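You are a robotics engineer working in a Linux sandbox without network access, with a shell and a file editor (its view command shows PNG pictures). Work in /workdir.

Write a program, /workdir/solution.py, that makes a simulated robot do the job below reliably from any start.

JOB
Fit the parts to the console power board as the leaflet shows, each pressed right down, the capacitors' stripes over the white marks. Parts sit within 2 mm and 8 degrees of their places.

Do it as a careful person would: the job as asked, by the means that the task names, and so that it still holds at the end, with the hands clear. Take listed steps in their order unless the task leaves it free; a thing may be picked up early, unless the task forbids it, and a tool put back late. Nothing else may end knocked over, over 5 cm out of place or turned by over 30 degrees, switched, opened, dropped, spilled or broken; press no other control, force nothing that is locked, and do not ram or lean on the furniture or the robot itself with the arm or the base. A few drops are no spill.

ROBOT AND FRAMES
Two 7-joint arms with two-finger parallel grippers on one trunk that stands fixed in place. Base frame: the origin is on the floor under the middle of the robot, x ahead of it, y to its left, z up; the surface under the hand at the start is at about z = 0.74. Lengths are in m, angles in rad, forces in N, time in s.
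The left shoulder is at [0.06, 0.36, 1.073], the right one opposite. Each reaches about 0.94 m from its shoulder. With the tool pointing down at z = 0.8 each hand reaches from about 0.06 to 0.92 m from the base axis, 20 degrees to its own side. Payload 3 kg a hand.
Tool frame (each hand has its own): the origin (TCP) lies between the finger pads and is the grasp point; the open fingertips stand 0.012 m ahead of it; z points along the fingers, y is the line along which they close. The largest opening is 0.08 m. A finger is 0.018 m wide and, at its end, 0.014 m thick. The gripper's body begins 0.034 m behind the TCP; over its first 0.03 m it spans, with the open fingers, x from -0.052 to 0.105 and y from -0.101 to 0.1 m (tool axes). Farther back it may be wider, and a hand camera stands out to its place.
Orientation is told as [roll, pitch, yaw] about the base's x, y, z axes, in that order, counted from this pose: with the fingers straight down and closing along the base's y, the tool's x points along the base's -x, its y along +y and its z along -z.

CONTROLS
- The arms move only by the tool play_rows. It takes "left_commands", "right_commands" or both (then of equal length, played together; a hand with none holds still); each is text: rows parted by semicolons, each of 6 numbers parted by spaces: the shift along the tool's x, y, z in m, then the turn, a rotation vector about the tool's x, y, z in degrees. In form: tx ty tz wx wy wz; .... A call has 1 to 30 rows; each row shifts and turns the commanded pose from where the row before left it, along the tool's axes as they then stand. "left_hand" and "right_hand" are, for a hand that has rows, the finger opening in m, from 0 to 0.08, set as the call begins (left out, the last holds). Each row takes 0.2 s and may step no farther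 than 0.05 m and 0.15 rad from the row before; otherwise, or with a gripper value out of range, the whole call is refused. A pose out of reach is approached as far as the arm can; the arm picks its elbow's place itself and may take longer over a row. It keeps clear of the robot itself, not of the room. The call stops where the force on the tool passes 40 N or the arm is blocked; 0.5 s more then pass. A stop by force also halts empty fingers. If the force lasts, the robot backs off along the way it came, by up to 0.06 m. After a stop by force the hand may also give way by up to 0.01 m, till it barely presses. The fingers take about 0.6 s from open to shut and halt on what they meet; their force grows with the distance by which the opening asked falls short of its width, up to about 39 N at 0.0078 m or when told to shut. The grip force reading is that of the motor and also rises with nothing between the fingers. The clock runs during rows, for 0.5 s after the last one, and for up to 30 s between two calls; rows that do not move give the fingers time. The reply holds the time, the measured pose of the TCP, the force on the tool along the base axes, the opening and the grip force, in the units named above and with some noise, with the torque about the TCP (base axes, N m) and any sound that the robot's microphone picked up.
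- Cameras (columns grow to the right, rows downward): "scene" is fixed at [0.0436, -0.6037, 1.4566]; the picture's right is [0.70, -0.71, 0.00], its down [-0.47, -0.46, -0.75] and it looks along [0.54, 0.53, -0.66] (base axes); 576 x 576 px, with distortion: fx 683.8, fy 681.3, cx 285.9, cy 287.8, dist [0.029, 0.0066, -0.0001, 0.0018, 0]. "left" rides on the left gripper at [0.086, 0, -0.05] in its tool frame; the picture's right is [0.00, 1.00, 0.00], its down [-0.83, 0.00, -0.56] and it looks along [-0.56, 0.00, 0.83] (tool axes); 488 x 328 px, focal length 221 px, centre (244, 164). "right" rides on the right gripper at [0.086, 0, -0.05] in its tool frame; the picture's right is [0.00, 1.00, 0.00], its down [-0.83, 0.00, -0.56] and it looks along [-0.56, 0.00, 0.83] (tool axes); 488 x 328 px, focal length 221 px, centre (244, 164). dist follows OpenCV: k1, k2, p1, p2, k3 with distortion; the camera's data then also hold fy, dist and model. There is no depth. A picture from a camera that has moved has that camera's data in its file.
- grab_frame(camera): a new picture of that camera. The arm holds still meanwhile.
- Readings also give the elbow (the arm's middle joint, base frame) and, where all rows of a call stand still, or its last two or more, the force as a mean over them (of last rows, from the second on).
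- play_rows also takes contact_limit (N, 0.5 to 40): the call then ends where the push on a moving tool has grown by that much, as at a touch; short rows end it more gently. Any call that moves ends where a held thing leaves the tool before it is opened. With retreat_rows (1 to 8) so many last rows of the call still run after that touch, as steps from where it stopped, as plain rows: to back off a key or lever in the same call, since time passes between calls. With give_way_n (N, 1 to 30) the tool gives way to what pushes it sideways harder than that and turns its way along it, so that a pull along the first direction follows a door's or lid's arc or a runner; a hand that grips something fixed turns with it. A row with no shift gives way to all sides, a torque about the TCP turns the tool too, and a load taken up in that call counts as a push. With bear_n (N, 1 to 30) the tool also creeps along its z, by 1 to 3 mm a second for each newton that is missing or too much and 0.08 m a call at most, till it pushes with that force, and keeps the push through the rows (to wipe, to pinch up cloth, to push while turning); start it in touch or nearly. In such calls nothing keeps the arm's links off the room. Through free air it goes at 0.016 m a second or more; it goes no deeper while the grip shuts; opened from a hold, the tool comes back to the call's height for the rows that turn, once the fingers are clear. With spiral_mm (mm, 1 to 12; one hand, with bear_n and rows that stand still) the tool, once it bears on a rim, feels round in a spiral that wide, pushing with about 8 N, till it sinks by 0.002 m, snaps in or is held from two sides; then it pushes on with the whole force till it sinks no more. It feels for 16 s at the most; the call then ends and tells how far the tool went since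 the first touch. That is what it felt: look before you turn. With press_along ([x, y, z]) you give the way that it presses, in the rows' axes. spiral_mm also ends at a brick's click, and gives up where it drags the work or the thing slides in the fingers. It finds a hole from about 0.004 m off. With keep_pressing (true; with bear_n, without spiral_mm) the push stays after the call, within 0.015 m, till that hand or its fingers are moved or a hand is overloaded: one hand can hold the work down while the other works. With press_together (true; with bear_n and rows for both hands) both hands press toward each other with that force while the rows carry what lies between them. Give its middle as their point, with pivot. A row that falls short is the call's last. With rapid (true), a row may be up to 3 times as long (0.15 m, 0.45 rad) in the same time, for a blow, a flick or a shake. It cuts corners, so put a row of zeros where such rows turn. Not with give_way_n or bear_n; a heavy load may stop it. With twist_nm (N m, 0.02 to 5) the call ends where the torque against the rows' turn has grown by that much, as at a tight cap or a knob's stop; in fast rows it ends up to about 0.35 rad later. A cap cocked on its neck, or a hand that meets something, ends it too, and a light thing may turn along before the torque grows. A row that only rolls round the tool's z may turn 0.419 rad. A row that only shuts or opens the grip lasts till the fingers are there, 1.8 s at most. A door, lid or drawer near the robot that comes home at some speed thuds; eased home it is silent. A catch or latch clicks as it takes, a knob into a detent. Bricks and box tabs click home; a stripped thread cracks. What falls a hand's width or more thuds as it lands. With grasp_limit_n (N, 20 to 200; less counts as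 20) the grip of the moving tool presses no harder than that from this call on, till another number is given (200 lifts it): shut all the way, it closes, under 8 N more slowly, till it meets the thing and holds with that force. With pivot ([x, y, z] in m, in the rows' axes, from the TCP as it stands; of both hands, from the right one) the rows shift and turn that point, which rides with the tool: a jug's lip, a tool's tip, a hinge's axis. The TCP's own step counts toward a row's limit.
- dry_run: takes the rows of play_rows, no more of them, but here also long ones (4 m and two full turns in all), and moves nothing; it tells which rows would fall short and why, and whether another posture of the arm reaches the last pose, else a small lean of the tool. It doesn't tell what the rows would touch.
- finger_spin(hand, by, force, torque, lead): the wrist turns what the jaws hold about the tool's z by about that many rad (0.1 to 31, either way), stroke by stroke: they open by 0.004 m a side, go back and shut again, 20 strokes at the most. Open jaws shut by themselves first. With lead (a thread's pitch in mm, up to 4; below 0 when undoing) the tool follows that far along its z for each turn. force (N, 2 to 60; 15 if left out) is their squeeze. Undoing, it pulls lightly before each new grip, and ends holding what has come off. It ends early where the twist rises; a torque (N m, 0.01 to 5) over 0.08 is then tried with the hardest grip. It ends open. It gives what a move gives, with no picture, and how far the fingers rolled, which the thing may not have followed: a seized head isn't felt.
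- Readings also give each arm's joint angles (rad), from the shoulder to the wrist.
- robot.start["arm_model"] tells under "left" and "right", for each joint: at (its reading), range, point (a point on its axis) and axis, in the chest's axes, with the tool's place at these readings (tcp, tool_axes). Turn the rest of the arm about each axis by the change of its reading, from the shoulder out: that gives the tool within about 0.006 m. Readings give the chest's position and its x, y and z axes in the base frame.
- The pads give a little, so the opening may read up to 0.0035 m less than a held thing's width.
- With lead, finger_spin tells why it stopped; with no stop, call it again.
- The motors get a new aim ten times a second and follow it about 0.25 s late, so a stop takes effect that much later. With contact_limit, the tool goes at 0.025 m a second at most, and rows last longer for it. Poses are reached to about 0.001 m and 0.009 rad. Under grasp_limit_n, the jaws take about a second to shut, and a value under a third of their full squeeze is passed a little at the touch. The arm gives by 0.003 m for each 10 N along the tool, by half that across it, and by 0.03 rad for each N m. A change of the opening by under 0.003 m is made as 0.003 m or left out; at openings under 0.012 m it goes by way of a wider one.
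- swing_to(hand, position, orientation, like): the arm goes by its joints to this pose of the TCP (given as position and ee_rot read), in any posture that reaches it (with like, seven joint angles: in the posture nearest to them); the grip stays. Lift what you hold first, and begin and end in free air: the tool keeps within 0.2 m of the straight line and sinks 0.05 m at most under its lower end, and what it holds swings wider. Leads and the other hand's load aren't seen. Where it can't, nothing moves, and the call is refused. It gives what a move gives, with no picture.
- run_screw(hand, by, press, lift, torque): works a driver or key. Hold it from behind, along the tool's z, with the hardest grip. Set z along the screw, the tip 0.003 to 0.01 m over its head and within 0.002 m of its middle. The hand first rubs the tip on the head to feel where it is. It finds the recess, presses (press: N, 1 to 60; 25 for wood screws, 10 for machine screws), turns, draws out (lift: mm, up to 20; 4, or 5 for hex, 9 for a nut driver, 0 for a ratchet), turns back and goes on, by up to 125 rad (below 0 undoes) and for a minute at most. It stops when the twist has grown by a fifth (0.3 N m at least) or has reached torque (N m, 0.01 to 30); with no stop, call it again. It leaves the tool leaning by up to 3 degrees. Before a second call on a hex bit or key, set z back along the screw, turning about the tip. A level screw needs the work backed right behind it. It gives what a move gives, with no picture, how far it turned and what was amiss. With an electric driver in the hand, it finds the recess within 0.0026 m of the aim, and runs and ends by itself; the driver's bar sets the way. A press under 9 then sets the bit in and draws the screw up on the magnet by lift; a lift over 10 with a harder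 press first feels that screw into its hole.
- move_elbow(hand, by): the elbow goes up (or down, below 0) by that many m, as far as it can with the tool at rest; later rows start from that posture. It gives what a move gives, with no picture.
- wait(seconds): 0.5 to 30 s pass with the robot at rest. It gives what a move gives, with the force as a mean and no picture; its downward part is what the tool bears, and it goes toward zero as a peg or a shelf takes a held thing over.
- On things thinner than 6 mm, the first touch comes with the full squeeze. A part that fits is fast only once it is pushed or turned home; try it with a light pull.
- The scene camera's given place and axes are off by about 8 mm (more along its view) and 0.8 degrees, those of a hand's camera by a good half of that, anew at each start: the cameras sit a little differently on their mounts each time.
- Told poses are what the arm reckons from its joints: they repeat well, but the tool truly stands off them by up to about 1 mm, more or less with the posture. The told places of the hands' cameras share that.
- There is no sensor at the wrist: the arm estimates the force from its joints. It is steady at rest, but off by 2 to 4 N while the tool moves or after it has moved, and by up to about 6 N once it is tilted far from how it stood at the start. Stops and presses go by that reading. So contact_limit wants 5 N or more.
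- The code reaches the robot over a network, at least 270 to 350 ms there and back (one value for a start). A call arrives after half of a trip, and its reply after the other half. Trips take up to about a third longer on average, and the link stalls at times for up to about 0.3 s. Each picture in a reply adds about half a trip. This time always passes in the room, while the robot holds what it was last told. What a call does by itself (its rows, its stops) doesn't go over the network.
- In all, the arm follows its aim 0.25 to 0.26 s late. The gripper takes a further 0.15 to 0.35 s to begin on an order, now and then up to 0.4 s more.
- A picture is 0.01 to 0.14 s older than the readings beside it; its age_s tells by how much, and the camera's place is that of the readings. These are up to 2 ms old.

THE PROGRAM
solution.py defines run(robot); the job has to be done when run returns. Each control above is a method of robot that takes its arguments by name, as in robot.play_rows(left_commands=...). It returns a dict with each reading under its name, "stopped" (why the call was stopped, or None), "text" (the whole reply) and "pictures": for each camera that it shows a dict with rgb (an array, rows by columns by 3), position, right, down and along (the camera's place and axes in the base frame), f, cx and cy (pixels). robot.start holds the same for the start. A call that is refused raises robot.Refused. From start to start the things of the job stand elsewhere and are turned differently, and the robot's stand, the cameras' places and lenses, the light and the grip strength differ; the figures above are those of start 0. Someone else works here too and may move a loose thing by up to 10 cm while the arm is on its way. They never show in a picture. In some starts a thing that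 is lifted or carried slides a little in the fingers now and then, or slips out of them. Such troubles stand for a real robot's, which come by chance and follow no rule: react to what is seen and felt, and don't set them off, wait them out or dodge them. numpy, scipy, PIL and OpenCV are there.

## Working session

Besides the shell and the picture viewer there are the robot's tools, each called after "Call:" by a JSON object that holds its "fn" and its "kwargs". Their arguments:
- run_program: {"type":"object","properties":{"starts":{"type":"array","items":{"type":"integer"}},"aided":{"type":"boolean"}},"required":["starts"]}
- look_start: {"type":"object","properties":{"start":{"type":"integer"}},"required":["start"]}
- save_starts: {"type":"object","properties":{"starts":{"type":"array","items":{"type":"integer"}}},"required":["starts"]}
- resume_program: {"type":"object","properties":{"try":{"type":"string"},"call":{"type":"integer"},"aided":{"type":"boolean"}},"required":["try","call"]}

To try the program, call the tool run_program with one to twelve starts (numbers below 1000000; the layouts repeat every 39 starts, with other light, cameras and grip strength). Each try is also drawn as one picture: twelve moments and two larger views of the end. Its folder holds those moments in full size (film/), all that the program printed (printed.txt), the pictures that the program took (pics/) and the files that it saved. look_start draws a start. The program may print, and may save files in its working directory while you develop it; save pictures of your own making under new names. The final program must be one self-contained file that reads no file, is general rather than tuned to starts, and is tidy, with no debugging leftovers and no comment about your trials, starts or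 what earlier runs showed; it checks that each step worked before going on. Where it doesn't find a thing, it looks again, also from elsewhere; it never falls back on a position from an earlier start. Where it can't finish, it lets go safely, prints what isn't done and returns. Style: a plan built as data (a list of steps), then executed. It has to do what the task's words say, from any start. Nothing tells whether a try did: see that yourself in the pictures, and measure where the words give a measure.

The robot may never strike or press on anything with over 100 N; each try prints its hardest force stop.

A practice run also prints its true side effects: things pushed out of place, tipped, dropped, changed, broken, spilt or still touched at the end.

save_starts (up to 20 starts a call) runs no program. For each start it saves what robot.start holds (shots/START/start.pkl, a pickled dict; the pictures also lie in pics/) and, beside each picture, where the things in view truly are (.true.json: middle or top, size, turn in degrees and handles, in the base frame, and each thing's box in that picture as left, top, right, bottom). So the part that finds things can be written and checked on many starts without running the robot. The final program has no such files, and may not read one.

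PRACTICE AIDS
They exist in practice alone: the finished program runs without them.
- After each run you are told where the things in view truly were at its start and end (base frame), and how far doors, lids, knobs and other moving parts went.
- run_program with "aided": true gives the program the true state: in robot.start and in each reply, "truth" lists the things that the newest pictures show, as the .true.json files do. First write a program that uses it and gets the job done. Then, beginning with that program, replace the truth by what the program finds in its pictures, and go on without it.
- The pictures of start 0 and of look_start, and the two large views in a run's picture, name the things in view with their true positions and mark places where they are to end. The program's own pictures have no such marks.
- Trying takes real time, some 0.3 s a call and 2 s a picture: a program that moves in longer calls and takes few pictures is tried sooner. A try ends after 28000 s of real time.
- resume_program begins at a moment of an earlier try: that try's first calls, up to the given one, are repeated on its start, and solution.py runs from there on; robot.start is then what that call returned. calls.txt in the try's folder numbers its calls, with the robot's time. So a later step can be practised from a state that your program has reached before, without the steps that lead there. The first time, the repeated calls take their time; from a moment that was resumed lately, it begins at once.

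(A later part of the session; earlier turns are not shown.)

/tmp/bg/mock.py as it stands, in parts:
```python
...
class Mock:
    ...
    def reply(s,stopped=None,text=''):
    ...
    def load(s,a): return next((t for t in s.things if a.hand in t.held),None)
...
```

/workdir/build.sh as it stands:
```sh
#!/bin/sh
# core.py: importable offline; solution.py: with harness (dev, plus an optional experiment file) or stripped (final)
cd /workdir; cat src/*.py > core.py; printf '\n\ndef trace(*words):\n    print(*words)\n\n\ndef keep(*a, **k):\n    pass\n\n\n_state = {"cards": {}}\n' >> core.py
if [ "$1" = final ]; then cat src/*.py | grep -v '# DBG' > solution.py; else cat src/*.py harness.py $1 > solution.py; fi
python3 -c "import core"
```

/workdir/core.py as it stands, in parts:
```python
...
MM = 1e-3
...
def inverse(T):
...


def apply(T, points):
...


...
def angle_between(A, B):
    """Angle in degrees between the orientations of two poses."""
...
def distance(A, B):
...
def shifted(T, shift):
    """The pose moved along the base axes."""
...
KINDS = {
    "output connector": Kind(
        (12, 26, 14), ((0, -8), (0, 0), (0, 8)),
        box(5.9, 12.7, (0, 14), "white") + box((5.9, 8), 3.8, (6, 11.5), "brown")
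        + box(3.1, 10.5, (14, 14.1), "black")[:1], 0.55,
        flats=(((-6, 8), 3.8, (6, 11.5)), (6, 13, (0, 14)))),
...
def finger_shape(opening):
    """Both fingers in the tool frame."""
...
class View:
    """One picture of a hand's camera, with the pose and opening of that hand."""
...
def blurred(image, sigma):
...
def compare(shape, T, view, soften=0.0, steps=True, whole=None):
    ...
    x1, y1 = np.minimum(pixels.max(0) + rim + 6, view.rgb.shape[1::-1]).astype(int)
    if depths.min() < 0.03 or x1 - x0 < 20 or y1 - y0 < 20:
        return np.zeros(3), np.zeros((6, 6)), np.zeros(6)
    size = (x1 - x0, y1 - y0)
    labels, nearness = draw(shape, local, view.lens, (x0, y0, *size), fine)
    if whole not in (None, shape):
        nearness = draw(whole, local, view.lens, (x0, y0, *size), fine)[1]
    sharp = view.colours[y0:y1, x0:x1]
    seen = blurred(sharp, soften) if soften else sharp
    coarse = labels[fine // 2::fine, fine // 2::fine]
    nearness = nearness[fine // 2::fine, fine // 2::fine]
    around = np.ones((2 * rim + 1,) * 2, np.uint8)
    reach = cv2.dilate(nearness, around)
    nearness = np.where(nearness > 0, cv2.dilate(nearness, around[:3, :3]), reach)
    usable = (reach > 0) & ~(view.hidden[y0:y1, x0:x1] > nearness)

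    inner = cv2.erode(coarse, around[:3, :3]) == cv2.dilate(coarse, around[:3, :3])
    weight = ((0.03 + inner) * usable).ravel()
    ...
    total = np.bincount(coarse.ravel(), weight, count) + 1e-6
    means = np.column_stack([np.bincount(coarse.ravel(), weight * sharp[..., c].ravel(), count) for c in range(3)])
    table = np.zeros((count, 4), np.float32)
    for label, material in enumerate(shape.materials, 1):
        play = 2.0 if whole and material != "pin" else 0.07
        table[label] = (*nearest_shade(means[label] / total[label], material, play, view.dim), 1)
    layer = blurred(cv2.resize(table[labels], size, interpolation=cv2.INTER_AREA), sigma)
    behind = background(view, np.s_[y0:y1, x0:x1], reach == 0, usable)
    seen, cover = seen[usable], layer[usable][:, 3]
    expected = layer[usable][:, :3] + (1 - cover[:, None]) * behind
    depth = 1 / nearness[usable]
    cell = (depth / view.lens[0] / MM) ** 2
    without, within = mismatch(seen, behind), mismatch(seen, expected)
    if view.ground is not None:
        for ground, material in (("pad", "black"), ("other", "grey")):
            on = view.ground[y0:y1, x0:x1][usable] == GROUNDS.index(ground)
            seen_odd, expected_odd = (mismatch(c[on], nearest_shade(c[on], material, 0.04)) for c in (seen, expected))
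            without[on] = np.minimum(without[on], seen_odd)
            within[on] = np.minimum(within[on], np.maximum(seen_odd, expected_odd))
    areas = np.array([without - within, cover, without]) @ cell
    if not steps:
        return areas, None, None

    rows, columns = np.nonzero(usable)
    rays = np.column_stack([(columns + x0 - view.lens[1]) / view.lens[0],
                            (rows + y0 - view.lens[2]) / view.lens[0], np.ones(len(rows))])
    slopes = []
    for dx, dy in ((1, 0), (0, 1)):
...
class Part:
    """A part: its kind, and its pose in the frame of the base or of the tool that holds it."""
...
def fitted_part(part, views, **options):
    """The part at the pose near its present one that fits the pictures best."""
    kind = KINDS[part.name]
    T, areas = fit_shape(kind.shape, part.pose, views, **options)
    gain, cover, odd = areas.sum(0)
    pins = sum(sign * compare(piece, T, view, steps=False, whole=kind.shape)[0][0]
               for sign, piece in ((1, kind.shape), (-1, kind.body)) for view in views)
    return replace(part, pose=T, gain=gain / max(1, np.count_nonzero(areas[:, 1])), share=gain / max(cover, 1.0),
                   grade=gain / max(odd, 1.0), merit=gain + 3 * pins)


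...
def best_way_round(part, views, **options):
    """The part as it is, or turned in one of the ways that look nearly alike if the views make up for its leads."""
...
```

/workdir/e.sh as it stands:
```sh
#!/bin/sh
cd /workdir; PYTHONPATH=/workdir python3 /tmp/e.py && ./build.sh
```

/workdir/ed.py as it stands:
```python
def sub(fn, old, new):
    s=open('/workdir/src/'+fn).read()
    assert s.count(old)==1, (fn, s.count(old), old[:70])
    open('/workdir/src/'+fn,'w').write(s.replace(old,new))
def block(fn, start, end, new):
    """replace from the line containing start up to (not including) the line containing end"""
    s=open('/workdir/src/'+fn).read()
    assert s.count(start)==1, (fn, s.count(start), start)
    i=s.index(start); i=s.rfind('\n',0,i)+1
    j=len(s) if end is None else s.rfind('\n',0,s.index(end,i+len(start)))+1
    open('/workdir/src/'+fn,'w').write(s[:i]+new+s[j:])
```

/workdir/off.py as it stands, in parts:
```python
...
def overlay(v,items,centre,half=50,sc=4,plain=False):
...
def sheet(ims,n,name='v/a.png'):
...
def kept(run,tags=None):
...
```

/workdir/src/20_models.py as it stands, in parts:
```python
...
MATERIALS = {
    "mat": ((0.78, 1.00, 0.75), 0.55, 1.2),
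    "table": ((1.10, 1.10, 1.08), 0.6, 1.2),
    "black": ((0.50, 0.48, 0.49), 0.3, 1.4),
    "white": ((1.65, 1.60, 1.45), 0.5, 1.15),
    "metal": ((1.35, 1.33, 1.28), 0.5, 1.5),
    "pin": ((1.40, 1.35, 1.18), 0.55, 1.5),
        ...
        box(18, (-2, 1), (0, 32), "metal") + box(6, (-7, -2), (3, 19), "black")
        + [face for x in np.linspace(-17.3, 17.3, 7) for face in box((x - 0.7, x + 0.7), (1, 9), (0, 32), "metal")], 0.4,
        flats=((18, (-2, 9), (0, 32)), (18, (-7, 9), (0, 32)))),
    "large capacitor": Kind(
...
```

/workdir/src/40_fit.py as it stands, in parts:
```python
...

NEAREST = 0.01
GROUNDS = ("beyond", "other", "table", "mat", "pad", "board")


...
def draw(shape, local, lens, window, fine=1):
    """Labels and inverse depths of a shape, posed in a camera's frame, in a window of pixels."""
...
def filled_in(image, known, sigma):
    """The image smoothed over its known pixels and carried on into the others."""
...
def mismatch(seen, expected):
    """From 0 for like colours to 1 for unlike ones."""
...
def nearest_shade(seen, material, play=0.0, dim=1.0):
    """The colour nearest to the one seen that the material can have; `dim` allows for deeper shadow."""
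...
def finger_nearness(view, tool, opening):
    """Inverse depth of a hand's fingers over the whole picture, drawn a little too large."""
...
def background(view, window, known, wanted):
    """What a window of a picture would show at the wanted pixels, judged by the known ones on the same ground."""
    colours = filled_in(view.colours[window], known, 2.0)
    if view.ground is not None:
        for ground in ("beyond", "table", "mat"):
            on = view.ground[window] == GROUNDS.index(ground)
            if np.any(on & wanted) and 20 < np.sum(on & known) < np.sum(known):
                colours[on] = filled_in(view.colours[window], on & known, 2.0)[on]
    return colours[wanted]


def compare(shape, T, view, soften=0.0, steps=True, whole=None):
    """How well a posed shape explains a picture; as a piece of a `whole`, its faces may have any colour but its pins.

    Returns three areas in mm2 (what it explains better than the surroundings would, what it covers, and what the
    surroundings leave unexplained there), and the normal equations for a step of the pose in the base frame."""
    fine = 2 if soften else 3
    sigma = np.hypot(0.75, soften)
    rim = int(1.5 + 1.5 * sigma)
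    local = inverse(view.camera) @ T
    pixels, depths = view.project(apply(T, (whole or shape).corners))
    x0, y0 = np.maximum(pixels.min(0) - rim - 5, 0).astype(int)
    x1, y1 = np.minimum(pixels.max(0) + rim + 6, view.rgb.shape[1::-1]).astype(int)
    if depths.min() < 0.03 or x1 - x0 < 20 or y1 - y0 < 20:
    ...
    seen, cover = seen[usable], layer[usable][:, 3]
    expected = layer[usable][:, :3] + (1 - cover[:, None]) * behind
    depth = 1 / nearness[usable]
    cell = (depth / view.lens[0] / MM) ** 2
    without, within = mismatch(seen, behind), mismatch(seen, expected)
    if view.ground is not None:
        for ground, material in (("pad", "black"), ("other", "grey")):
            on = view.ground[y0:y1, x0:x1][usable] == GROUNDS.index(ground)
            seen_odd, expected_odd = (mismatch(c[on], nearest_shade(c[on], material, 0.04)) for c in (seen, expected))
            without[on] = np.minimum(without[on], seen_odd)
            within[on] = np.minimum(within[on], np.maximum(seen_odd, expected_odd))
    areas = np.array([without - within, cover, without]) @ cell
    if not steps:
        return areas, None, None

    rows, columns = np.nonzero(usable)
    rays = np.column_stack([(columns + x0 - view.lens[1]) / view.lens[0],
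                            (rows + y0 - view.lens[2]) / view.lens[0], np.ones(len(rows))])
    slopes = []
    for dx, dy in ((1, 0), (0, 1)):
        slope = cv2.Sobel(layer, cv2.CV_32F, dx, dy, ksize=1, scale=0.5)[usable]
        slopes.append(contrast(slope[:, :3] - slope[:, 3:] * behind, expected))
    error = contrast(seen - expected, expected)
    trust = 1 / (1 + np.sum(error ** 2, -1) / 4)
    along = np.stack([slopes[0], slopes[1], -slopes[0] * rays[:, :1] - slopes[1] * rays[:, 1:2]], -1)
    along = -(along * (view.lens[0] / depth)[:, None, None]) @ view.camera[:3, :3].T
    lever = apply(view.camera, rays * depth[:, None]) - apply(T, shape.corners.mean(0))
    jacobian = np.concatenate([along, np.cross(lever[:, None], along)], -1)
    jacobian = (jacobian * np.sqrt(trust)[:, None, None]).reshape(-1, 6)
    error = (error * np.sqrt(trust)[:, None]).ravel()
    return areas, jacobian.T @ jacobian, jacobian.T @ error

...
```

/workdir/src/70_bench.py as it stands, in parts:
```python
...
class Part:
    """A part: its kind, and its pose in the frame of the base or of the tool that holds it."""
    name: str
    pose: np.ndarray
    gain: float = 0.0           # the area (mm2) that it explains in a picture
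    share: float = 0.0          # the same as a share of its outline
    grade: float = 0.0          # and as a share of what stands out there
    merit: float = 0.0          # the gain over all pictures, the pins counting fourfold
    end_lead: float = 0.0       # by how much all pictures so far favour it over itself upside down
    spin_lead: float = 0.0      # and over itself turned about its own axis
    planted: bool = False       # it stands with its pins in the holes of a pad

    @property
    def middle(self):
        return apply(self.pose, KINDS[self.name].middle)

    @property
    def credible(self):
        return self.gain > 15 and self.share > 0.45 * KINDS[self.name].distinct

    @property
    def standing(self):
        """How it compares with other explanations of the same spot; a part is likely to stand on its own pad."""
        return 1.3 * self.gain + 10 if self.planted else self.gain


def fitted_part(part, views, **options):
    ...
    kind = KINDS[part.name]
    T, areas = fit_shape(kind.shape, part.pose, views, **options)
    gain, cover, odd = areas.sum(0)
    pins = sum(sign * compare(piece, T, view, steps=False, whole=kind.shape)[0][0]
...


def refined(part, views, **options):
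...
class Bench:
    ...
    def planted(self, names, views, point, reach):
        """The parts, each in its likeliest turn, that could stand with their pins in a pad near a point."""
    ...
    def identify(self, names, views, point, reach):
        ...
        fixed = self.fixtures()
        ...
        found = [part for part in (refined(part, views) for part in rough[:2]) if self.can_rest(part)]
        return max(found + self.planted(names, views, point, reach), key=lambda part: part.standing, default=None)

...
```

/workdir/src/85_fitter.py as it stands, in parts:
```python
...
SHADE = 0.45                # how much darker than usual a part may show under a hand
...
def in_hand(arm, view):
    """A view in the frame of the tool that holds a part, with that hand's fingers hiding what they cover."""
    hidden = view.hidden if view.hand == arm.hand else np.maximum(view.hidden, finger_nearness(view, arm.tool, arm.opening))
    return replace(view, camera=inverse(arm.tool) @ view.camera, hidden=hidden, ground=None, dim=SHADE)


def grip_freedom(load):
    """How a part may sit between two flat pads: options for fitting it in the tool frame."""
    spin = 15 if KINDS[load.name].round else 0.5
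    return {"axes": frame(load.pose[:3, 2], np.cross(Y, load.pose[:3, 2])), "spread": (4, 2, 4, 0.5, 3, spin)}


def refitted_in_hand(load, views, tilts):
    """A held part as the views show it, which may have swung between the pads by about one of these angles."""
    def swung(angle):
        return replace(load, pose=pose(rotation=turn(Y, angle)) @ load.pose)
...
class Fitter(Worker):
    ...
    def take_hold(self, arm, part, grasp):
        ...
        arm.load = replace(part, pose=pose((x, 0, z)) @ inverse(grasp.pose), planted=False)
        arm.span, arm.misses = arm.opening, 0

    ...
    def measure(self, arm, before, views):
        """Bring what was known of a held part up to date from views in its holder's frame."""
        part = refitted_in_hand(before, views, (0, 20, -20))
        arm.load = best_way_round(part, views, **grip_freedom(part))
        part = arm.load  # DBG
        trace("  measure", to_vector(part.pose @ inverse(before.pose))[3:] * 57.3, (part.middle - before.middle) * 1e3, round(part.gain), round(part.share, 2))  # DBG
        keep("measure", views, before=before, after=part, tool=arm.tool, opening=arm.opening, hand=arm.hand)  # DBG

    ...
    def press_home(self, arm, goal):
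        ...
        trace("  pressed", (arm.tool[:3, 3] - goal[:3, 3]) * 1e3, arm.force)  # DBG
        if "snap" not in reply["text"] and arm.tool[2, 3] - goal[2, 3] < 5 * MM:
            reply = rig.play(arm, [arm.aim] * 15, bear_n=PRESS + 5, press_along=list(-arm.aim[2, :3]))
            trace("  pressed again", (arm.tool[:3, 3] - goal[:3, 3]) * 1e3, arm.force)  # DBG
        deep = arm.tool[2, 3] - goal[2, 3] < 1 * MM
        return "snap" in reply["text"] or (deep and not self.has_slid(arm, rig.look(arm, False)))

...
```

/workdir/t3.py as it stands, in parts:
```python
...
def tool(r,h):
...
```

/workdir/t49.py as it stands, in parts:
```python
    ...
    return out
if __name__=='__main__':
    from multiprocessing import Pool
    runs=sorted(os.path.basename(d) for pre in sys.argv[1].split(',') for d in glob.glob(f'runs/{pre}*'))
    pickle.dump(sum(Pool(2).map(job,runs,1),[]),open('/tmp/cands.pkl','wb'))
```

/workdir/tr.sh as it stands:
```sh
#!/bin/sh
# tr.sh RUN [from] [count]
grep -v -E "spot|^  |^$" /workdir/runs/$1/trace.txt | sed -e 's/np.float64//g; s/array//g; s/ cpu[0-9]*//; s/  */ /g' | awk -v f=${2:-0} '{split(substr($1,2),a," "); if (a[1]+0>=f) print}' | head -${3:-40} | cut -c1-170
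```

```bash
cd /workdir && export OMP_NUM_THREADS=1 OPENBLAS_NUM_THREADS=1; cat > /tmp/e.py <<'E'
from ed import *
sub('40_fit.py','GROUNDS = ("beyond", "other", "table", "mat", "pad", "board")','GROUNDS = ("beyond", "other", "table", "mat", "pad", "board", "jaw")')
sub('40_fit.py','''        for ground in ("beyond", "table", "mat"):
            on = view.ground[window] == GROUNDS.index(ground)
            if np.any(on & wanted) and 20 < np.sum(on & known) < np.sum(known):
                colours[on] = filled_in(view.colours[window], on & known, 2.0)[on]
''','''        for ground in ("beyond", "table", "mat", "jaw"):
            on = view.ground[window] == GROUNDS.index(ground)
            if np.any(on & wanted) and 20 < np.sum(on & known) < np.sum(known):
                colours[on] = filled_in(view.colours[window], on & known, 2.0)[on]
        colours[on] = nearest_shade(colours[on], "black", 0.04, view.dim)
''')
sub('40_fit.py','''    if view.ground is not None:
        for ground, material in (("pad", "black"), ("other", "grey")):
''','''    telling = np.ones(len(seen))
    if view.ground is not None:
        for ground, material in (("pad", "black"), ("other", "grey"), ("jaw", "black")):
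''')
sub('40_fit.py','''            seen_odd, expected_odd = (mismatch(c[on], nearest_shade(c[on], material, 0.04)) for c in (seen, expected))
''','''            seen_odd, expected_odd = (mismatch(c[on], nearest_shade(c[on], material, 0.04, view.dim)) for c in (seen, expected))
''')
sub('40_fit.py','''            within[on] = np.minimum(within[on], np.maximum(seen_odd, expected_odd))
''','''            within[on] = np.minimum(within[on], np.maximum(seen_odd, expected_odd))
        telling[on] = np.minimum(1, TELL * np.maximum(seen_odd, expected_odd))
''')
sub('40_fit.py','trust = 1 / (1 + np.sum','trust = telling / (1 + np.sum')
sub('40_fit.py','NEAREST = 0.01\n','NEAREST = 0.01\nTELL = 5.0\n')
sub('85_fitter.py','''    hidden = view.hidden if view.hand == arm.hand else np.maximum(view.hidden, finger_nearness(view, arm.tool, arm.opening))
    return replace(view, camera=inverse(arm.tool) @ view.camera, hidden=hidden, ground=None, dim=SHADE)
''','''    hidden = view.hidden if view.hand == arm.hand else np.maximum(view.hidden, finger_nearness(view, arm.tool, arm.opening))
    return with_jaws(replace(view, camera=inverse(arm.tool) @ view.camera, hidden=hidden, dim=SHADE), arm.opening)


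def with_jaws(view, opening):
    fingers = finger_shape(opening)
    labels = draw(fingers, inverse(view.camera), view.lens, (0, 0, *view.rgb.shape[1::-1]))[0]
    jaws = np.array([0] + [material == "black" for material in fingers.materials], np.uint8)[labels]
    return replace(view, ground=GROUNDS.index("jaw") * cv2.dilate(jaws, np.ones((GROW, GROW), np.uint8)))


GROW = 3
''')
E
./e.sh; cat > t51.py <<'E'
# in-hand measurement vs truth, old and new
from off import *
import glob,os
def job(run):
    out=[]; core.trace=lambda *a:0
    for tag,c,V,th in kept(run,['measure']):
        b=th['before']; tool=th['tool']
        if len(sys.argv)>2 and not any(w in b.name for w in sys.argv[2].split(',')): continue
        T=[t for t in V[-1].truth or [] if t['name']==b.name and np.linalg.norm(np.subtract(t['centre'],tool[:3,3]))<.035]
        if not T: continue
        t=T[0]; row=[run,c,b.name]
        for mode in (0,1):
            W=[with_jaws(v,th['opening']) for v in V] if mode else V
            if mode==0: p=th['after']
            else:
                p=refitted_in_hand(b,W,(0,20,-20)); p=best_way_round(p,W,**grip_freedom(p))
            P=tool@p.pose
            e=tool[:3,:3].T@(apply(tool,p.middle)-t['centre'])*1e3
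            row.append((e,np.degrees(np.arccos(np.clip(P[2,2],-1,1)))-t['tilt'],p.share,p.spin_lead,p.end_lead,angle_between(p.pose,b.pose)))
        out.append(row)
    return out
if __name__=='__main__':
    from multiprocessing import Pool
    runs=sorted(os.path.basename(d) for pre in sys.argv[1].split(',') for d in glob.glob(f'runs/{pre}*'))
    R=sum(Pool(2).map(job,runs,1),[])
    np.set_printoptions(precision=1)
    for name in KINDS:
        S=[r for r in R if r[2]==name]
        if not S: continue
        for m in (3,4):
            E=np.array([np.r_[r[m][0],r[m][1]] for r in S])
            print(f'{name[:14]:14s} n={len(S)} {"old" if m==3 else "new"} mean',E.mean(0),'sd',E.std(0),'max',np.abs(E).max(0),'share/d %.2f min %.2f'%(np.median([r[m][2] for r in S])/KINDS[name].distinct,min([r[m][2] for r in S])/KINDS[name].distinct))
    for r in R:
        if any(np.linalg.norm(r[m][0])>3.5 or abs(r[m][1])>7 for m in (3,4)):
            print(r[0],r[1],r[2][:12],*[f'| {r[m][0]} tilt {r[m][1]:.0f} sh {r[m][2]:.2f} lead {min(r[m][3],999):.0f} {min(r[m][4],999):.0f} turn {r[m][5]:.0f}' for m in (3,4)])
E
sleep 420; cat /tmp/t49.out; ls -la /tmp/cands.pkl; pgrep -f t49.py
```

```text
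-rw-r--r-- 1 agent agent 98384 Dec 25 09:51 /tmp/cands.pkl
8241
8263
8264
```

```bash
cd /workdir && export OMP_NUM_THREADS=1 OPENBLAS_NUM_THREADS=1; while pgrep -f t49.py >/dev/null; do sleep 5; done; ls -la /tmp/cands.pkl; time python t51.py 019 mains,large,bridge,choke
```

```text
-rw-r--r-- 1 agent agent 131646154 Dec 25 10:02 /tmp/cands.pkl
mains connecto n=19 old mean [-2.7  0.8 -1.   3. ] sd [2.2 1.8 5.1 7. ] max [ 6.8  5.6 14.2 20.2] share/d 1.50 min 1.03
mains connecto n=19 new mean [-2.1  0.  -0.  -0.8] sd [1.9 0.7 3.9 3.5] max [ 4.8  1.6 13.5 11.6] share/d 0.79 min -0.02
copper choke   n=12 old mean [-3.8  0.1  0.1  0.1] sd [0.5 0.5 0.7 0.6] max [4.5 1.2 1.4 1.3] share/d 1.02 min 0.81
copper choke   n=12 new mean [-3.8  0.1  0.1  0. ] sd [0.5 0.5 0.6 0.6] max [4.5 1.3 1.3 1.3] share/d 0.98 min 0.72
large capacito n=22 old mean [-0.8  0.  -0.8  0.1] sd [1.8 0.7 1.5 1.5] max [2.9 1.3 4.1 2.5] share/d 1.52 min 1.20
large capacito n=22 new mean [-0.7  0.  -0.8  0.1] sd [1.8 0.7 1.5 1.4] max [2.8 1.6 4.2 2.6] share/d 1.47 min 1.04
019_start0 173 mains connec | [-0.3  1.5  4.7] tilt -0 sh 0.41 lead 338 358 turn 0 | [-0.2  1.6  4.8] tilt -0 sh 0.19 lead 195 218 turn 1
019_start1 145 mains connec | [1.1 3.1 3.4] tilt 0 sh 0.40 lead 189 138 turn 16 | [0.2 1.  3.6] tilt 0 sh 0.20 lead 131 102 turn 1
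019_start1 351 copper choke | [-3.8  0.4  1. ] tilt 1 sh 0.46 lead 999 450 turn 1 | [-3.8  0.4  1. ] tilt 1 sh 0.41 lead 999 405 turn 1
019_start14 153 mains connec | [-4.6  0.6 -0.2] tilt -0 sh 0.46 lead 162 131 turn 0 | [-4.8  0.6 -0.2] tilt 0 sh 0.30 lead 150 117 turn 0
019_start14 319 copper choke | [-4.2 -0.4  0.4] tilt -0 sh 0.40 lead 999 370 turn 0 | [-4.2 -0.3  0.3] tilt -0 sh 0.35 lead 999 330 turn 0
019_start17 172 mains connec | [-6.8 -0.5 -1.1] tilt 20 sh 0.46 lead 285 251 turn 19 | [-4.2  0.   0.4] tilt 2 sh 0.24 lead 198 150 turn 0
019_start17 195 mains connec | [  0.9   4.2 -11.3] tilt 0 sh 0.35 lead 60 65 turn 0 | [ 1.9  0.  -6.5] tilt -10 sh 0.13 lead 56 58 turn 19
019_start17 408 copper choke | [-4.   0.4 -0.2] tilt 0 sh 0.43 lead 999 439 turn 1 | [-4.   0.3 -0.2] tilt 0 sh 0.39 lead 999 405 turn 1
019_start17 871 large capaci | [ 0.   0.6 -4.1] tilt -2 sh 0.42 lead 88 251 turn 16 | [-0.   0.5 -4.2] tilt -2 sh 0.34 lead 85 235 turn 19
019_start18 171 mains connec | [-6.2 -0.1 -0.2] tilt 20 sh 0.48 lead 275 255 turn 20 | [-3.3  0.5  1.6] tilt 0 sh 0.28 lead 202 118 turn 0
019_start18 194 mains connec | [ -1.7   3.5 -14.2] tilt 2 sh 0.31 lead 45 51 turn 0 | [ -0.1  -0.7 -13.5] tilt 2 sh -0.01 lead 80 42 turn 0
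019_start18 230 mains connec | [-3.   0.9  2. ] tilt 1 sh 0.54 lead 311 369 turn 0 | [-2.5  0.6  2. ] tilt 1 sh 0.29 lead 215 245 turn 1
019_start18 393 copper choke | [-3.8 -0.1  0.1] tilt 0 sh 0.39 lead 999 450 turn 1 | [-3.7 -0.   0.1] tilt -0 sh 0.38 lead 999 429 turn 1
019_start19 139 mains connec | [-3.5 -0.2  1.2] tilt -1 sh 0.45 lead 139 117 turn 1 | [-3.4 -0.2  1.2] tilt -1 sh 0.34 lead 138 102 turn 1
019_start19 366 copper choke | [-3.9  0.6 -0.6] tilt -0 sh 0.43 lead 999 409 turn 1 | [-3.9  0.6 -0.6] tilt 0 sh 0.40 lead 999 387 turn 0
019_start22 161 mains connec | [-3.6 -0.2  0.4] tilt -0 sh 0.43 lead 248 202 turn 1 | [-3.3 -0.3  0.3] tilt 0 sh 0.20 lead 145 156 turn 1
019_start22 366 copper choke | [-4.2  0.3  1.4] tilt 1 sh 0.41 lead 999 414 turn 1 | [-4.5  0.   1.3] tilt 1 sh 0.38 lead 999 403 turn 0
019_start24 141 mains connec | [-3.9 -0.3  0.4] tilt -1 sh 0.36 lead 189 156 turn 2 | [-3.5 -0.6  0.4] tilt -1 sh 0.19 lead 139 128 turn 2
019_start24 296 copper choke | [-4.2 -0.  -0.4] tilt -0 sh 0.41 lead 999 437 turn 1 | [-4.2  0.  -0.4] tilt -0 sh 0.40 lead 999 423 turn 1
019_start27 170 mains connec | [-5.  -1.1  0. ] tilt 17 sh 0.39 lead 332 280 turn 17 | [-2.6 -1.2  1.5] tilt 1 sh 0.33 lead 281 170 turn 1
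019_start27 193 mains connec | [  0.4   5.6 -11.6] tilt -2 sh 0.35 lead 44 53 turn 1 | [ 1.2  1.  -3.7] tilt -12 sh 0.15 lead 78 87 turn 17
019_start37 171 mains connec | [-3.3  0.4  1.4] tilt -0 sh 0.33 lead 189 168 turn 0 | [-3.4  0.3  1.4] tilt -0 sh 0.21 lead 172 140 turn 0
019_start37 315 copper choke | [-4.4  0.7  0.5] tilt 0 sh 0.32 lead 999 364 turn 0 | [-4.2  0.5  0.4] tilt -0 sh 0.31 lead 999 381 turn 0
019_start37 673 large capaci | [-0.9 -0.5 -3.9] tilt 1 sh 0.36 lead 250 260 turn 12 | [-0.3  0.1 -3.8] tilt -2 sh 0.30 lead 253 291 turn 10
019_start6 348 copper choke | [-4.5  0.3  0.9] tilt -0 sh 0.40 lead 999 413 turn 1 | [-4.5  0.3  0.8] tilt -1 sh 0.39 lead 999 405 turn 1
019_start7 176 mains connec | [-3.5 -0.4  0.4] tilt 1 sh 0.50 lead 306 181 turn 1 | [-3.4 -0.6  0.4] tilt 1 sh 0.34 lead 229 147 turn 1
real	0m32.071s
user	0m57.163s
sys	0m0.757s
```

```bash
cd /workdir && export OMP_NUM_THREADS=1 OPENBLAS_NUM_THREADS=1; grep -h "  grip" runs/01[59]*/trace.txt | awk '{w=sprintf("%.0f",$NF); d=$(NF-2)-$NF; n[w]++; if(!(w in lo)||d<lo[w])lo[w]=d; if(!(w in hi)||d>hi[w])hi[w]=d; if (d>0.5) b[w]++} END{for(w in n) print w,n[w],lo[w],hi[w],b[w]}' | sort -n; cat > /tmp/e.py <<'E'
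from ed import *
sub('40_fit.py','areas = np.array([without - within, cover, without]) @ cell','''ripples = [np.log(image.mean(-1) + 0.05) for image in (picture, picture)]
    ripples[1][usable] = np.log(expected.mean(-1) + 0.05)
    seen_ripple, expected_ripple = ((image - blurred(image, SIG))[usable] / RIP for image in ripples)
    relief = 1 / (1 + (seen_ripple - expected_ripple) ** 2) - 1 / (1 + seen_ripple ** 2)
    areas = np.array([without - within, cover * telling, relief * (cover > COV)]) @ cell''')
sub('40_fit.py','    seen = blurred(sharp, soften) if soften else sharp\n','    picture = blurred(sharp, soften) if soften else sharp\n')
sub('40_fit.py','seen, cover = seen[usable], layer','seen, cover = picture[usable], layer')
sub('40_fit.py','TELL = 5.0\n','TELL = 5.0\nSIG, RIP, COV = 2.0, 0.08, 0.9\n')
sub('70_bench.py','grade=gain / max(odd, 1.0)','grade=odd / max(cover, 1.0)')
E
./e.sh; cat > t52.py <<'E'
import pickle,numpy as np,core,sys
from core import *
np.set_printoptions(precision=0,suppress=True,linewidth=170)
C=pickle.load(open('/tmp/cands.pkl','rb'))
def views(c): return [View(**{**d,'colours':d['colours'].astype(np.float32),'hidden':d['hidden'].astype(np.float32)}) for d in c[14]]
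H=[c for c in C if c[3]=='transistor heat sink' and not c[10] and (c[4] or not c[5])]
if __name__=='__main__':
  for SIG,RIP,COV in [(2,.08,.9),(2,.05,.9),(2,.12,.9),(3,.08,.9),(1.3,.05,.9),(2,.08,-1)]:
    core.SIG,core.RIP,core.COV=SIG,RIP,COV
    P=[fitted_part(Part(c[3],c[13]),views(c),stages=()) for c in H]
    g=np.array([p.grade for p in P])*100; ok=np.array([c[4] for c in H]); sh=np.array([p.share for p in P])
    print(SIG,RIP,COV,'true',np.percentile(g[ok],[0,5,10,25,50,90]),'weak true',np.percentile(g[ok&(sh<.2)],[0,10,50,100]),'phantom',np.percentile(g[~ok],[50,90,95,99,100]))
E
python t52.py
```

```text
5 10 0.1 0.5 
6 18 -1.1 -0.5 
11 18 -1.1 -0.4 
14 19 -1.1 -0.5 
16 129 -1.8 -0.4 
18 28 -1.8 4.1 5
20 19 -1 -0.4 
22 88 -2 -0.6 
24 50 -1.1 1.5 21
26 50 -1.2 -0.2 
30 6 -0.6 -0.4 
32 16 -1.3 1.8 15
34 3 -3 -1.8 
36 33 -1.2 -0.5 
2 0.08 0.9 true [-1.  1.  2.  4.  6. 14.] weak true [-1.  1.  3. 16.] phantom [-0.  2.  3.  5.  6.]
2 0.05 0.9 true [-2.  1.  1.  3.  5. 12.] weak true [-2.  0.  3. 14.] phantom [-0.  2.  3.  5.  6.]
2 0.12 0.9 true [-1.  2.  3.  4.  8. 16.] weak true [-1.  2.  4. 17.] phantom [0. 2. 2. 4. 5.]
3 0.08 0.9 true [-2.  2.  3.  5.  8. 18.] weak true [-2.  1.  4. 14.] phantom [ 1.  5.  7. 11. 15.]
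1.3 0.05 0.9 true [-7. -2. -1.  1.  3. 10.] weak true [-2. -1.  2. 11.] phantom [-0.  1.  1.  1.  2.]
2 0.08 -1 true [-2.  3.  3.  6. 11. 19.] weak true [-2.  2.  5. 21.] phantom [-0.  3.  5.  7. 11.]
```

```bash
cd /workdir && export OMP_NUM_THREADS=1 OPENBLAS_NUM_THREADS=1; cat > /tmp/e.py <<'E'
from ed import *
sub('40_fit.py','relief = 1 / (1 + (seen_ripple - expected_ripple) ** 2) - 1 / (1 + seen_ripple ** 2)','relief = 1 - 1 / (1 + seen_ripple ** 2)')
E
./e.sh; python t52.py; cat > t53.py <<'E'
from t52 import *
from off import overlay,sheet
core.SIG,core.RIP,core.COV=2,.08,.9
P=[fitted_part(Part(c[3],c[13]),views(c),stages=()) for c in H]
ims=[]
order=sorted(range(len(H)),key=lambda i:P[i].grade)
T=[i for i in order if H[i][4]][:6]; F=[i for i in order if not H[i][4]][-6:]
for i in T+F:
    c=H[i]; v=views(c)[0]
    print(c[:3],c[4],'share %.2f grade %.2f'%(P[i].share,P[i].grade),len(c[14]))
    ims+=[overlay(v,[],P[i].middle,50,2,True),overlay(v,[(KINDS[c[3]].shape,c[13])],P[i].middle,50,2)]
sheet(ims,6)
E
python t53.py
```

```text
2 0.08 0.9 true [45. 49. 51. 58. 62. 69.] weak true [47. 58. 62. 70.] phantom [ 4. 15. 19. 26. 27.]
2 0.05 0.9 true [54. 59. 61. 66. 70. 76.] weak true [56. 66. 69. 77.] phantom [ 8. 22. 26. 35. 36.]
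2 0.12 0.9 true [36. 39. 42. 49. 54. 62.] weak true [38. 49. 54. 63.] phantom [ 2.  9. 13. 19. 20.]
3 0.08 0.9 true [51. 55. 56. 61. 66. 73.] weak true [53. 61. 64. 75.] phantom [ 6. 22. 24. 32. 36.]
1.3 0.05 0.9 true [47. 49. 53. 58. 63. 68.] weak true [47. 57. 65. 69.] phantom [ 6. 17. 23. 29. 30.]
2 0.08 -1 true [68. 72. 74. 82. 88. 97.] weak true [68. 83. 88. 98.] phantom [10. 30. 34. 51. 51.]
('019_start19', 'survey', 254) True share 0.56 grade 0.45 4
('019_start7', 'review', 735) True share 0.06 grade 0.47 2
('015_start11', 'start', 70) True share 0.63 grade 0.49 4
('015_start9', 'start', 70) True share 0.44 grade 0.49 4
('019_start6', 'review', 523) True share 0.27 grade 0.50 1
('019_start7', 'start', 70) True share 0.30 grade 0.50 4
('019_start24', 'review', 603) False share 0.02 grade 0.20 1
('019_start18', 'review', 312) False share 0.01 grade 0.20 1
('019_start6', 'review', 523) False share 0.02 grade 0.22 1
('019_start18', 'survey', 689) False share 0.07 grade 0.23 2
('019_start18', 'survey', 645) False share 0.07 grade 0.27 2
('015_start13', 'review', 550) False share 0.11 grade 0.27 2
```

View /workdir/v/a.png

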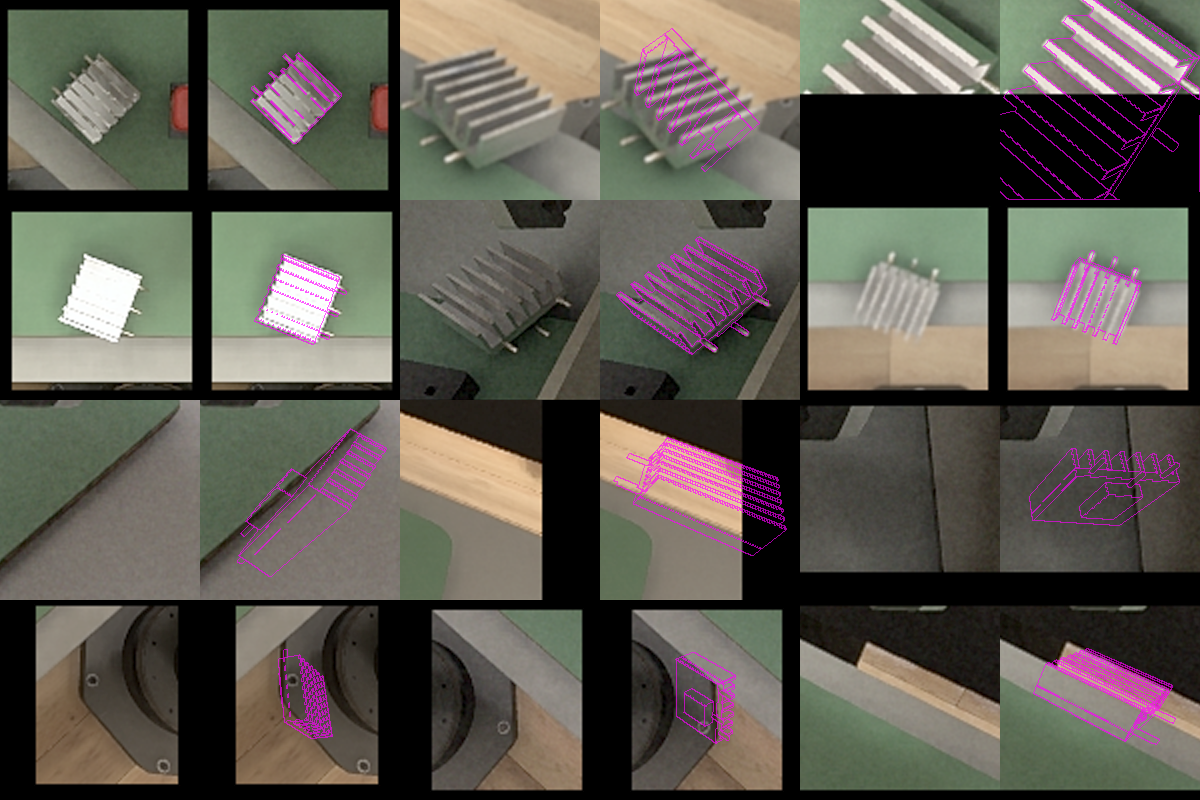

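```bash
cd /workdir && export OMP_NUM_THREADS=1 OPENBLAS_NUM_THREADS=1; sed -n '/^class Kind/,/^KINDS/p' src/20_models.py; cat t45.py; sed -n '/^def compare/,/^def fit_shape/p' src/40_fit.py | sed -n 28,62p
```

```text
class Kind:
    """One kind of part: the size of its body, its pins and its looks."""
    size: tuple
    pins: tuple
    faces: list
    distinct: float                 # the share of its outline that it usually explains in a picture
    round: bool = False
    either_way: bool = False        # it looks and fits the same after half a turn
    flats: tuple = None             # the boxes whose sides the fingers meet, closing along x and along y

    def __post_init__(self):
        self.flats = self.flats or ((self.size[0] / 2, self.size[1] / 2, (0, self.size[2])),) * 2
        legs = [(corners, material, "round") for pin in self.pins for corners, material, _ in
                prism(2, ring(0.8, 6, pin), 0.4 - PIN_LENGTH, 0, "pin")]
        self.shape, self.body = Shape(self.faces + legs), Shape(self.faces)
        self.middle = np.array([0, 0, self.size[2] / 2]) * MM


KINDS = {
# evaluate review on kept views against truth
from off import *
import glob,os
core.trace=lambda *a:0
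def job(run):
    out=[]
    for tag,c,V,th in kept(run,['review']):
        if run.endswith('start7') and (200<c<400 or c>760): continue
        B=th['bench']; part=min(B.loose,key=lambda p:np.linalg.norm(p.middle-th['before'].middle))
        if len(sys.argv)>2 and part.name.split()[0] not in sys.argv[2].split(','): continue
        ts=[t for v in V for t in (v.truth or []) if t['name']==part.name and np.linalg.norm(np.subtract(t['centre'],part.middle))<0.02]
        t0=time.process_time(); p=B.review(V,part); dt=time.process_time()-t0
        if not ts: out.append((run,c,part.name,'absent',p is not None,0,0,dt)); continue
        if p is None: out.append((run,c,part.name,'missed',0,0,0,dt)); continue
        t=ts[0]; cs=KINDS[p.name].shape.corners; mid=apply(p.pose,(cs.min(0)+cs.max(0))/2)
        out.append((run,c,part.name,'ok',np.linalg.norm(mid-t['centre'])*1e3,abs(np.degrees(np.arccos(np.clip(p.pose[2,2],-1,1)))-t['tilt']),p.share,dt))
    return out
if __name__=='__main__':
    from multiprocessing import Pool
    runs=sorted(os.path.basename(d) for pre in sys.argv[1].split(',') for d in glob.glob(f'runs/{pre}*'))
    R=sum(Pool(2).map(job,runs,1),[])
    ok=[r for r in R if r[3]=='ok']
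    print(len(R),'median err',np.median([r[4] for r in ok]).round(2),np.median([r[5] for r in ok]).round(1),'cpu',np.mean([r[7] for r in R]).round(1))
    for r in R:
        if r[3]=='missed' or (r[3]=='absent' and r[4]) or (r[3]=='ok' and (r[4]>2.5 or r[5]>10)): print(*[round(float(x),2) if isinstance(x,float) else x for x in r[:7]])
    inner = cv2.erode(coarse, around[:3, :3]) == cv2.dilate(coarse, around[:3, :3])
    weight = ((0.03 + inner) * usable).ravel()
    count = len(shape.materials) + 1
    total = np.bincount(coarse.ravel(), weight, count) + 1e-6
    means = np.column_stack([np.bincount(coarse.ravel(), weight * sharp[..., c].ravel(), count) for c in range(3)])
    table = np.zeros((count, 4), np.float32)
    for label, material in enumerate(shape.materials, 1):
        play = 2.0 if whole and material != "pin" else 0.07
        table[label] = (*nearest_shade(means[label] / total[label], material, play, view.dim), 1)
    layer = blurred(cv2.resize(table[labels], size, interpolation=cv2.INTER_AREA), sigma)
    behind = background(view, np.s_[y0:y1, x0:x1], reach == 0, usable)
    seen, cover = picture[usable], layer[usable][:, 3]
    expected = layer[usable][:, :3] + (1 - cover[:, None]) * behind
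    depth = 1 / nearness[usable]
    cell = (depth / view.lens[0] / MM) ** 2
    without, within = mismatch(seen, behind), mismatch(seen, expected)
    telling = np.ones(len(seen))
    if view.ground is not None:
        for ground, material in (("pad", "black"), ("other", "grey"), ("jaw", "black")):
            on = view.ground[y0:y1, x0:x1][usable] == GROUNDS.index(ground)
            seen_odd, expected_odd = (mismatch(c[on], nearest_shade(c[on], material, 0.04, view.dim)) for c in (seen, expected))
            without[on] = np.minimum(without[on], seen_odd)
            within[on] = np.minimum(within[on], np.maximum(seen_odd, expected_odd))
        telling[on] = np.minimum(1, TELL * np.maximum(seen_odd, expected_odd))
    ripples = [np.log(image.mean(-1) + 0.05) for image in (picture, picture)]
    ripples[1][usable] = np.log(expected.mean(-1) + 0.05)
    seen_ripple, expected_ripple = ((image - blurred(image, SIG))[usable] / RIP for image in ripples)
    relief = 1 - 1 / (1 + seen_ripple ** 2)
    areas = np.array([without - within, cover * telling, relief * (cover > COV)]) @ cell
    if not steps:
        return areas, None, None

    rows, columns = np.nonzero(usable)
    rays = np.column_stack([(columns + x0 - view.lens[1]) / view.lens[0],
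                            (rows + y0 - view.lens[2]) / view.lens[0], np.ones(len(rows))])
```

```bash
cd /workdir && export OMP_NUM_THREADS=1 OPENBLAS_NUM_THREADS=1; cat > /tmp/e.py <<'E'
from ed import *
block('40_fit.py','    ripples = [np.log','    if not steps:','''    level = np.log(picture.mean(-1) + 0.05)
    ripple = (level - blurred(level, 2.0))[usable] ** 2
    areas = np.array([without - within, cover * telling, (cover > 0.9) * ripple / (ripple + 0.08 ** 2)]) @ cell
''')
sub('40_fit.py','TELL = 5.0\nSIG, RIP, COV = 2.0, 0.08, 0.9\n','')
sub('40_fit.py','TELL *','5 *')
sub('40_fit.py','''what it covers, and what the
    surroundings leave unexplained there), and the normal''','''what it covers, and how much
    of that is finely patterned), and the normal''')
sub('70_bench.py','gain, cover, odd = ','gain, cover, ripple = ')
sub('70_bench.py','grade=odd / max','ripple=ripple / max')
sub('70_bench.py','    grade: float = 0.0          # and as a share of what stands out there\n','    ripple: float = 0.0         # the share of its outline in which the pictures show a fine pattern\n')
sub('70_bench.py','''        return self.gain > 15 and self.share > 0.45 * KINDS[self.name].distinct
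''','''        kind = KINDS[self.name]
        return self.gain > 15 and (self.share + self.ripple > 0.48 if kind.ribbed else self.share > 0.45 * kind.distinct)
''')
sub('20_models.py','    flats: tuple = None ','    ribbed: bool = False            # its ribs show even where its colour is that of the table\n    flats: tuple = None ')
sub('20_models.py','''"metal")], 0.4,
        flats''','''"metal")], 0.4,
        ribbed=True, flats''')
sub('70_bench.py','''        return max(found + self.planted(names, views, point, reach), key=lambda part: part.standing, default=None)''',
'''        found += self.planted(names, views, point, reach)
        return max(found, key=lambda part: (part.credible, part.standing), default=None)''')
block('85_fitter.py','    return with_jaws(replace','def grip_freedom','''    fingers = finger_shape(arm.opening)
    labels = draw(fingers, inverse(view.camera) @ arm.tool, view.lens, (0, 0, *hidden.shape[::-1]))[0]
    jaws = np.array([0] + [material == "black" for material in fingers.materials], np.uint8)[labels]
    ground = GROUNDS.index("jaw") * cv2.dilate(jaws, np.ones((3, 3), np.uint8))
    return replace(view, camera=inverse(arm.tool) @ view.camera, hidden=hidden, ground=ground, dim=SHADE)


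''')
E
./e.sh; sed -n '/^def in_hand/,/^def grip_f/p' src/85_fitter.py; cat >> off.py <<'E'
def with_jaws(view,opening):
    fingers=finger_shape(opening)
    labels=draw(fingers,inverse(view.camera),view.lens,(0,0,*view.rgb.shape[1::-1]))[0]
    jaws=np.array([0]+[m=="black" for m in fingers.materials],np.uint8)[labels]
    return replace(view,ground=GROUNDS.index("jaw")*cv2.dilate(jaws,np.ones((3,3),np.uint8)))
E
cat > t54.py <<'E'
from t52 import *
for dark in (0.5,0.35,0.25):
    core.MATERIALS['metal']=((1.35,1.33,1.28),dark,1.5)
    P=[refined(Part(c[3],c[13]),views(c)) for c in H]
    ok=np.array([c[4] for c in H]); sh=np.array([p.share for p in P])*100; rp=np.array([p.ripple for p in P])*100
    print(dark,'true share',np.percentile(sh[ok],[0,10,25,50]),'sum',np.percentile((sh+rp)[ok],[0,5,10]),'phantom sum',np.sort((sh+rp)[~ok])[-6:])
E
python t54.py
```

```text
def in_hand(arm, view):
    """A view in the frame of the tool that holds a part, with that hand's fingers hiding what they cover."""
    hidden = view.hidden if view.hand == arm.hand else np.maximum(view.hidden, finger_nearness(view, arm.tool, arm.opening))
    fingers = finger_shape(arm.opening)
    labels = draw(fingers, inverse(view.camera) @ arm.tool, view.lens, (0, 0, *hidden.shape[::-1]))[0]
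    jaws = np.array([0] + [material == "black" for material in fingers.materials], np.uint8)[labels]
    ground = GROUNDS.index("jaw") * cv2.dilate(jaws, np.ones((3, 3), np.uint8))
    return replace(view, camera=inverse(arm.tool) @ view.camera, hidden=hidden, ground=ground, dim=SHADE)


def grip_freedom(load):
0.5 true share [ 7. 11. 14. 26.] sum [53. 71. 73.] phantom sum [35. 35. 38. 38. 39. 40.]
0.35 true share [ 7. 13. 18. 27.] sum [53. 74. 75.] phantom sum [35. 38. 39. 40. 53. 54.]
0.25 true share [ 7. 13. 21. 27.] sum [53. 74. 75.] phantom sum [35. 38. 39. 40. 53. 54.]
```

```bash
cd /workdir && export OMP_NUM_THREADS=1 OPENBLAS_NUM_THREADS=1; sed -i "s/^core.trace=lambda \*a:0/core.trace=lambda *a:0\nif 'DARK' in os.environ: core.MATERIALS['metal']=((1.35,1.33,1.28),float(os.environ['DARK']),1.5)/" t45.py; sed -i "s/if run.endswith('start7') and (200<c<400 or c>760): continue/if run.startswith('015') and run.endswith('start7') and (200<c<400 or c>760): continue/" t45.py; for d in 0.5 0.35; do DARK=$d python t45.py 019,015 transistor; done
```

```text
33 median err 0.78 0.5 cpu 6.0
33 median err 0.58 0.4 cpu 5.9
```

```bash
cd /workdir && export OMP_NUM_THREADS=1 OPENBLAS_NUM_THREADS=1; cat > /tmp/e.py <<'E'
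from ed import *
sub('20_models.py','"metal": ((1.35, 1.33, 1.28), 0.5, 1.5)','"metal": ((1.35, 1.33, 1.28), 0.4, 1.5)')
sub('85_fitter.py','''        part = refitted_in_hand(before, views, (0, 20, -20))
''','''        part = refitted_in_hand(before, views, (0, 20, -20))
        if not part.credible:
            guesses = [replace(before, pose=shifted(before.pose, 7 * MM * way)) for way in (X, -X, Z, -Z)]
            part = max([part] + [refitted_in_hand(guess, views, (0, 30, -30)) for guess in guesses], key=lambda part: part.gain)
''')
sub('85_fitter.py','arm.span, arm.misses = arm.opening, 0','arm.span, arm.misses = arm.opening, int(arm.opening > grasp.width + 2 * MM)')
sub('85_fitter.py','''        if "snap" not in reply["text"] and arm.tool[2, 3] - goal[2, 3] < 5 * MM:
''','''        *aside, above = arm.tool[:3, 3] - goal[:3, 3]
        if "snap" not in reply["text"] and above < 5 * MM and np.hypot(*aside) < 3.5 * MM:
''')
sub('85_fitter.py','''        deep = arm.tool[2, 3] - goal[2, 3] < 1 * MM
''','''        deep = arm.tool[2, 3] - goal[2, 3] < 1 * MM and distance(arm.tool, goal) < 4 * MM
''')
E
./e.sh; python t46.py 019 | cut -c1-250;  ./tr.sh 019_start19 480 60 | grep -v -E "settle|spin|ends|mark"
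```

```text
019_start0 spots 14 cpu 29 miss [] false []
019_start1 spots 17 cpu 31 miss [] false []
019_start14 spots 17 cpu 32 miss [('small capacitor', (0.651, -0.253, 0.756))] false [('small capacitor', array([ 0.65, -0.24,  0.75]), np.float64(0.12))]
019_start17 spots 16 cpu 28 miss [] false []
019_start18 spots 14 cpu 28 miss [] false []
019_start19 spots 14 cpu 26 miss [('disc varistor', (0.415, 0.23, 0.763))] false []
019_start22 spots 15 cpu 28 miss [] false []
019_start24 spots 18 cpu 30 miss [] false []
019_start27 spots 17 cpu 29 miss [] false []
019_start37 spots 16 cpu 31 miss [('small capacitor', (0.59, 0.305, 0.748))] false [('bridge rectifier', array([0.58, 0.29, 0.75]), np.float64(0.12))]
019_start6 spots 28 cpu 33 miss [] false []
019_start7 spots 15 cpu 24 miss [('small capacitor', (0.754, -0.177, 0.756))] false []
[480 922s] slide 3.4 [-1.46 0.26 -0.72] [-0.18 -1.48 -0.65] 0.36
[480 922s] board moved [-0.04 0.54 -0.05] 4
[485 929s] above [ 0.1 -0.03 8.44]
[486 938s] reply: stopped in row 3 (right hand): it sank and bears again, or is held from two sides; the commanded pose is now t ['the right tool went since the first tou
[486 938s] pressed [-0.4 0.97 -2.76] [ 2.3 0.4 -1.6]
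[489 943s] board moved [-0.18 0.1 -0.03] 4
[489 943s] FITTED C5
[495 956s] review small capacitor [ 543.2 -170.04 756.15] [ 0.99 -0.16 0.04] 110 0.26 False 117
[495 956s] fetch C4 6.8 right (([12.06, -3.28, 0.5 ]), ([-0.96, 0.26, -0. ]), (0.0), (0.022))
[495 956s] or 6.8 (False, ((-14.276369974457914), ([ 0.11, 0.01, -0. ])), (0.016), (0.022))
[495 956s] push would cost 3.2
[495 956s] push left [33.94 -8.56 0. ] ((-14.150282070090057), ([ 0., -0., 0.])) 0.0
[502 986s] close in [-0.34 -0.04 0.03]
[503 989s] reply: stopped in row 8 (left hand): the force on the tool changed by as much as was asked; the commanded pose now li []
[513 1009s] review small capacitor [ 567.86 -176.85 755.57] [ 0.98 -0.2 0.02] 128 0.31 False 138
[513 1009s] fetch C4 6.0 right (([11.45, -1.05, 0.5 ]), ([-1. , 0.09, -0. ]), (0.0), (0.03))
[513 1009s] or 6.0 (False, ((-13.467849136986379), ([-0.1 , 0.04, 0. ])), (0.016), (0.03))
[513 1009s] push would cost 3.3
[513 1009s] push left [19.45 -4.68 0. ] ((-13.522571772984403), ([ 0., -0., 0.])) 0.0
[520 1036s] close in [-0.01 -0.2 0.33]
[521 1038s] reply: stopped in row 3 (left hand): the force on the tool changed by as much as was asked; the commanded pose now li []
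[531 1057s] review small capacitor [ 570.58 -177.89 755.33] [ 0.99 -0.13 0.02] 116 0.28 False 132
[531 1057s] fetch C4 6.2 right (([11.46, 0.93, 0.5 ]), ([-1. , -0.08, -0. ]), (0.0), (0.03))
[531 1057s] or 6.2 (False, ((-13.670457654624162), ([-0.2 , 0.07, 0. ])), (0.016), (0.03))
[531 1057s] push would cost 3.8
[531 1057s] push left [19.42 -4.77 0. ] ((-13.81269924908143), ([ 0., -0., 0.])) 0.0
[539 1088s] close in [0.37 0.02 0.23]
[550 1108s] review small capacitor [ 588.82 -182.47 756.13] [ 0.99 -0.15 0.04] 122 0.3 False 139
[550 1108s] fetch C4 1.9 right (([ 7.42, -1.11, 2. ]), ([-0.99, 0.15, -0. ]), (0.74), (0.03))
[553 1115s] hover [ 0.67 -0.32 -0.03] 0.4 89 0.22
[556 1120s] close in [-0.52 0.13 -0.07]
[557 1122s] grip 14.9 of 16.0
[558 1124s] draw out [-1.1 -0.2 -1.8] 0.4 4.5
[559 1126s] meet [185. 40. 70.]
[567 1139s] measure [ 0.61 0.09 -0.03] [-6.21 2.65 4.42] 9 0.03
[567 1139s] hand over [ 0. 0. 31.] [-0.87 -0.5 0. ] 0.35
```

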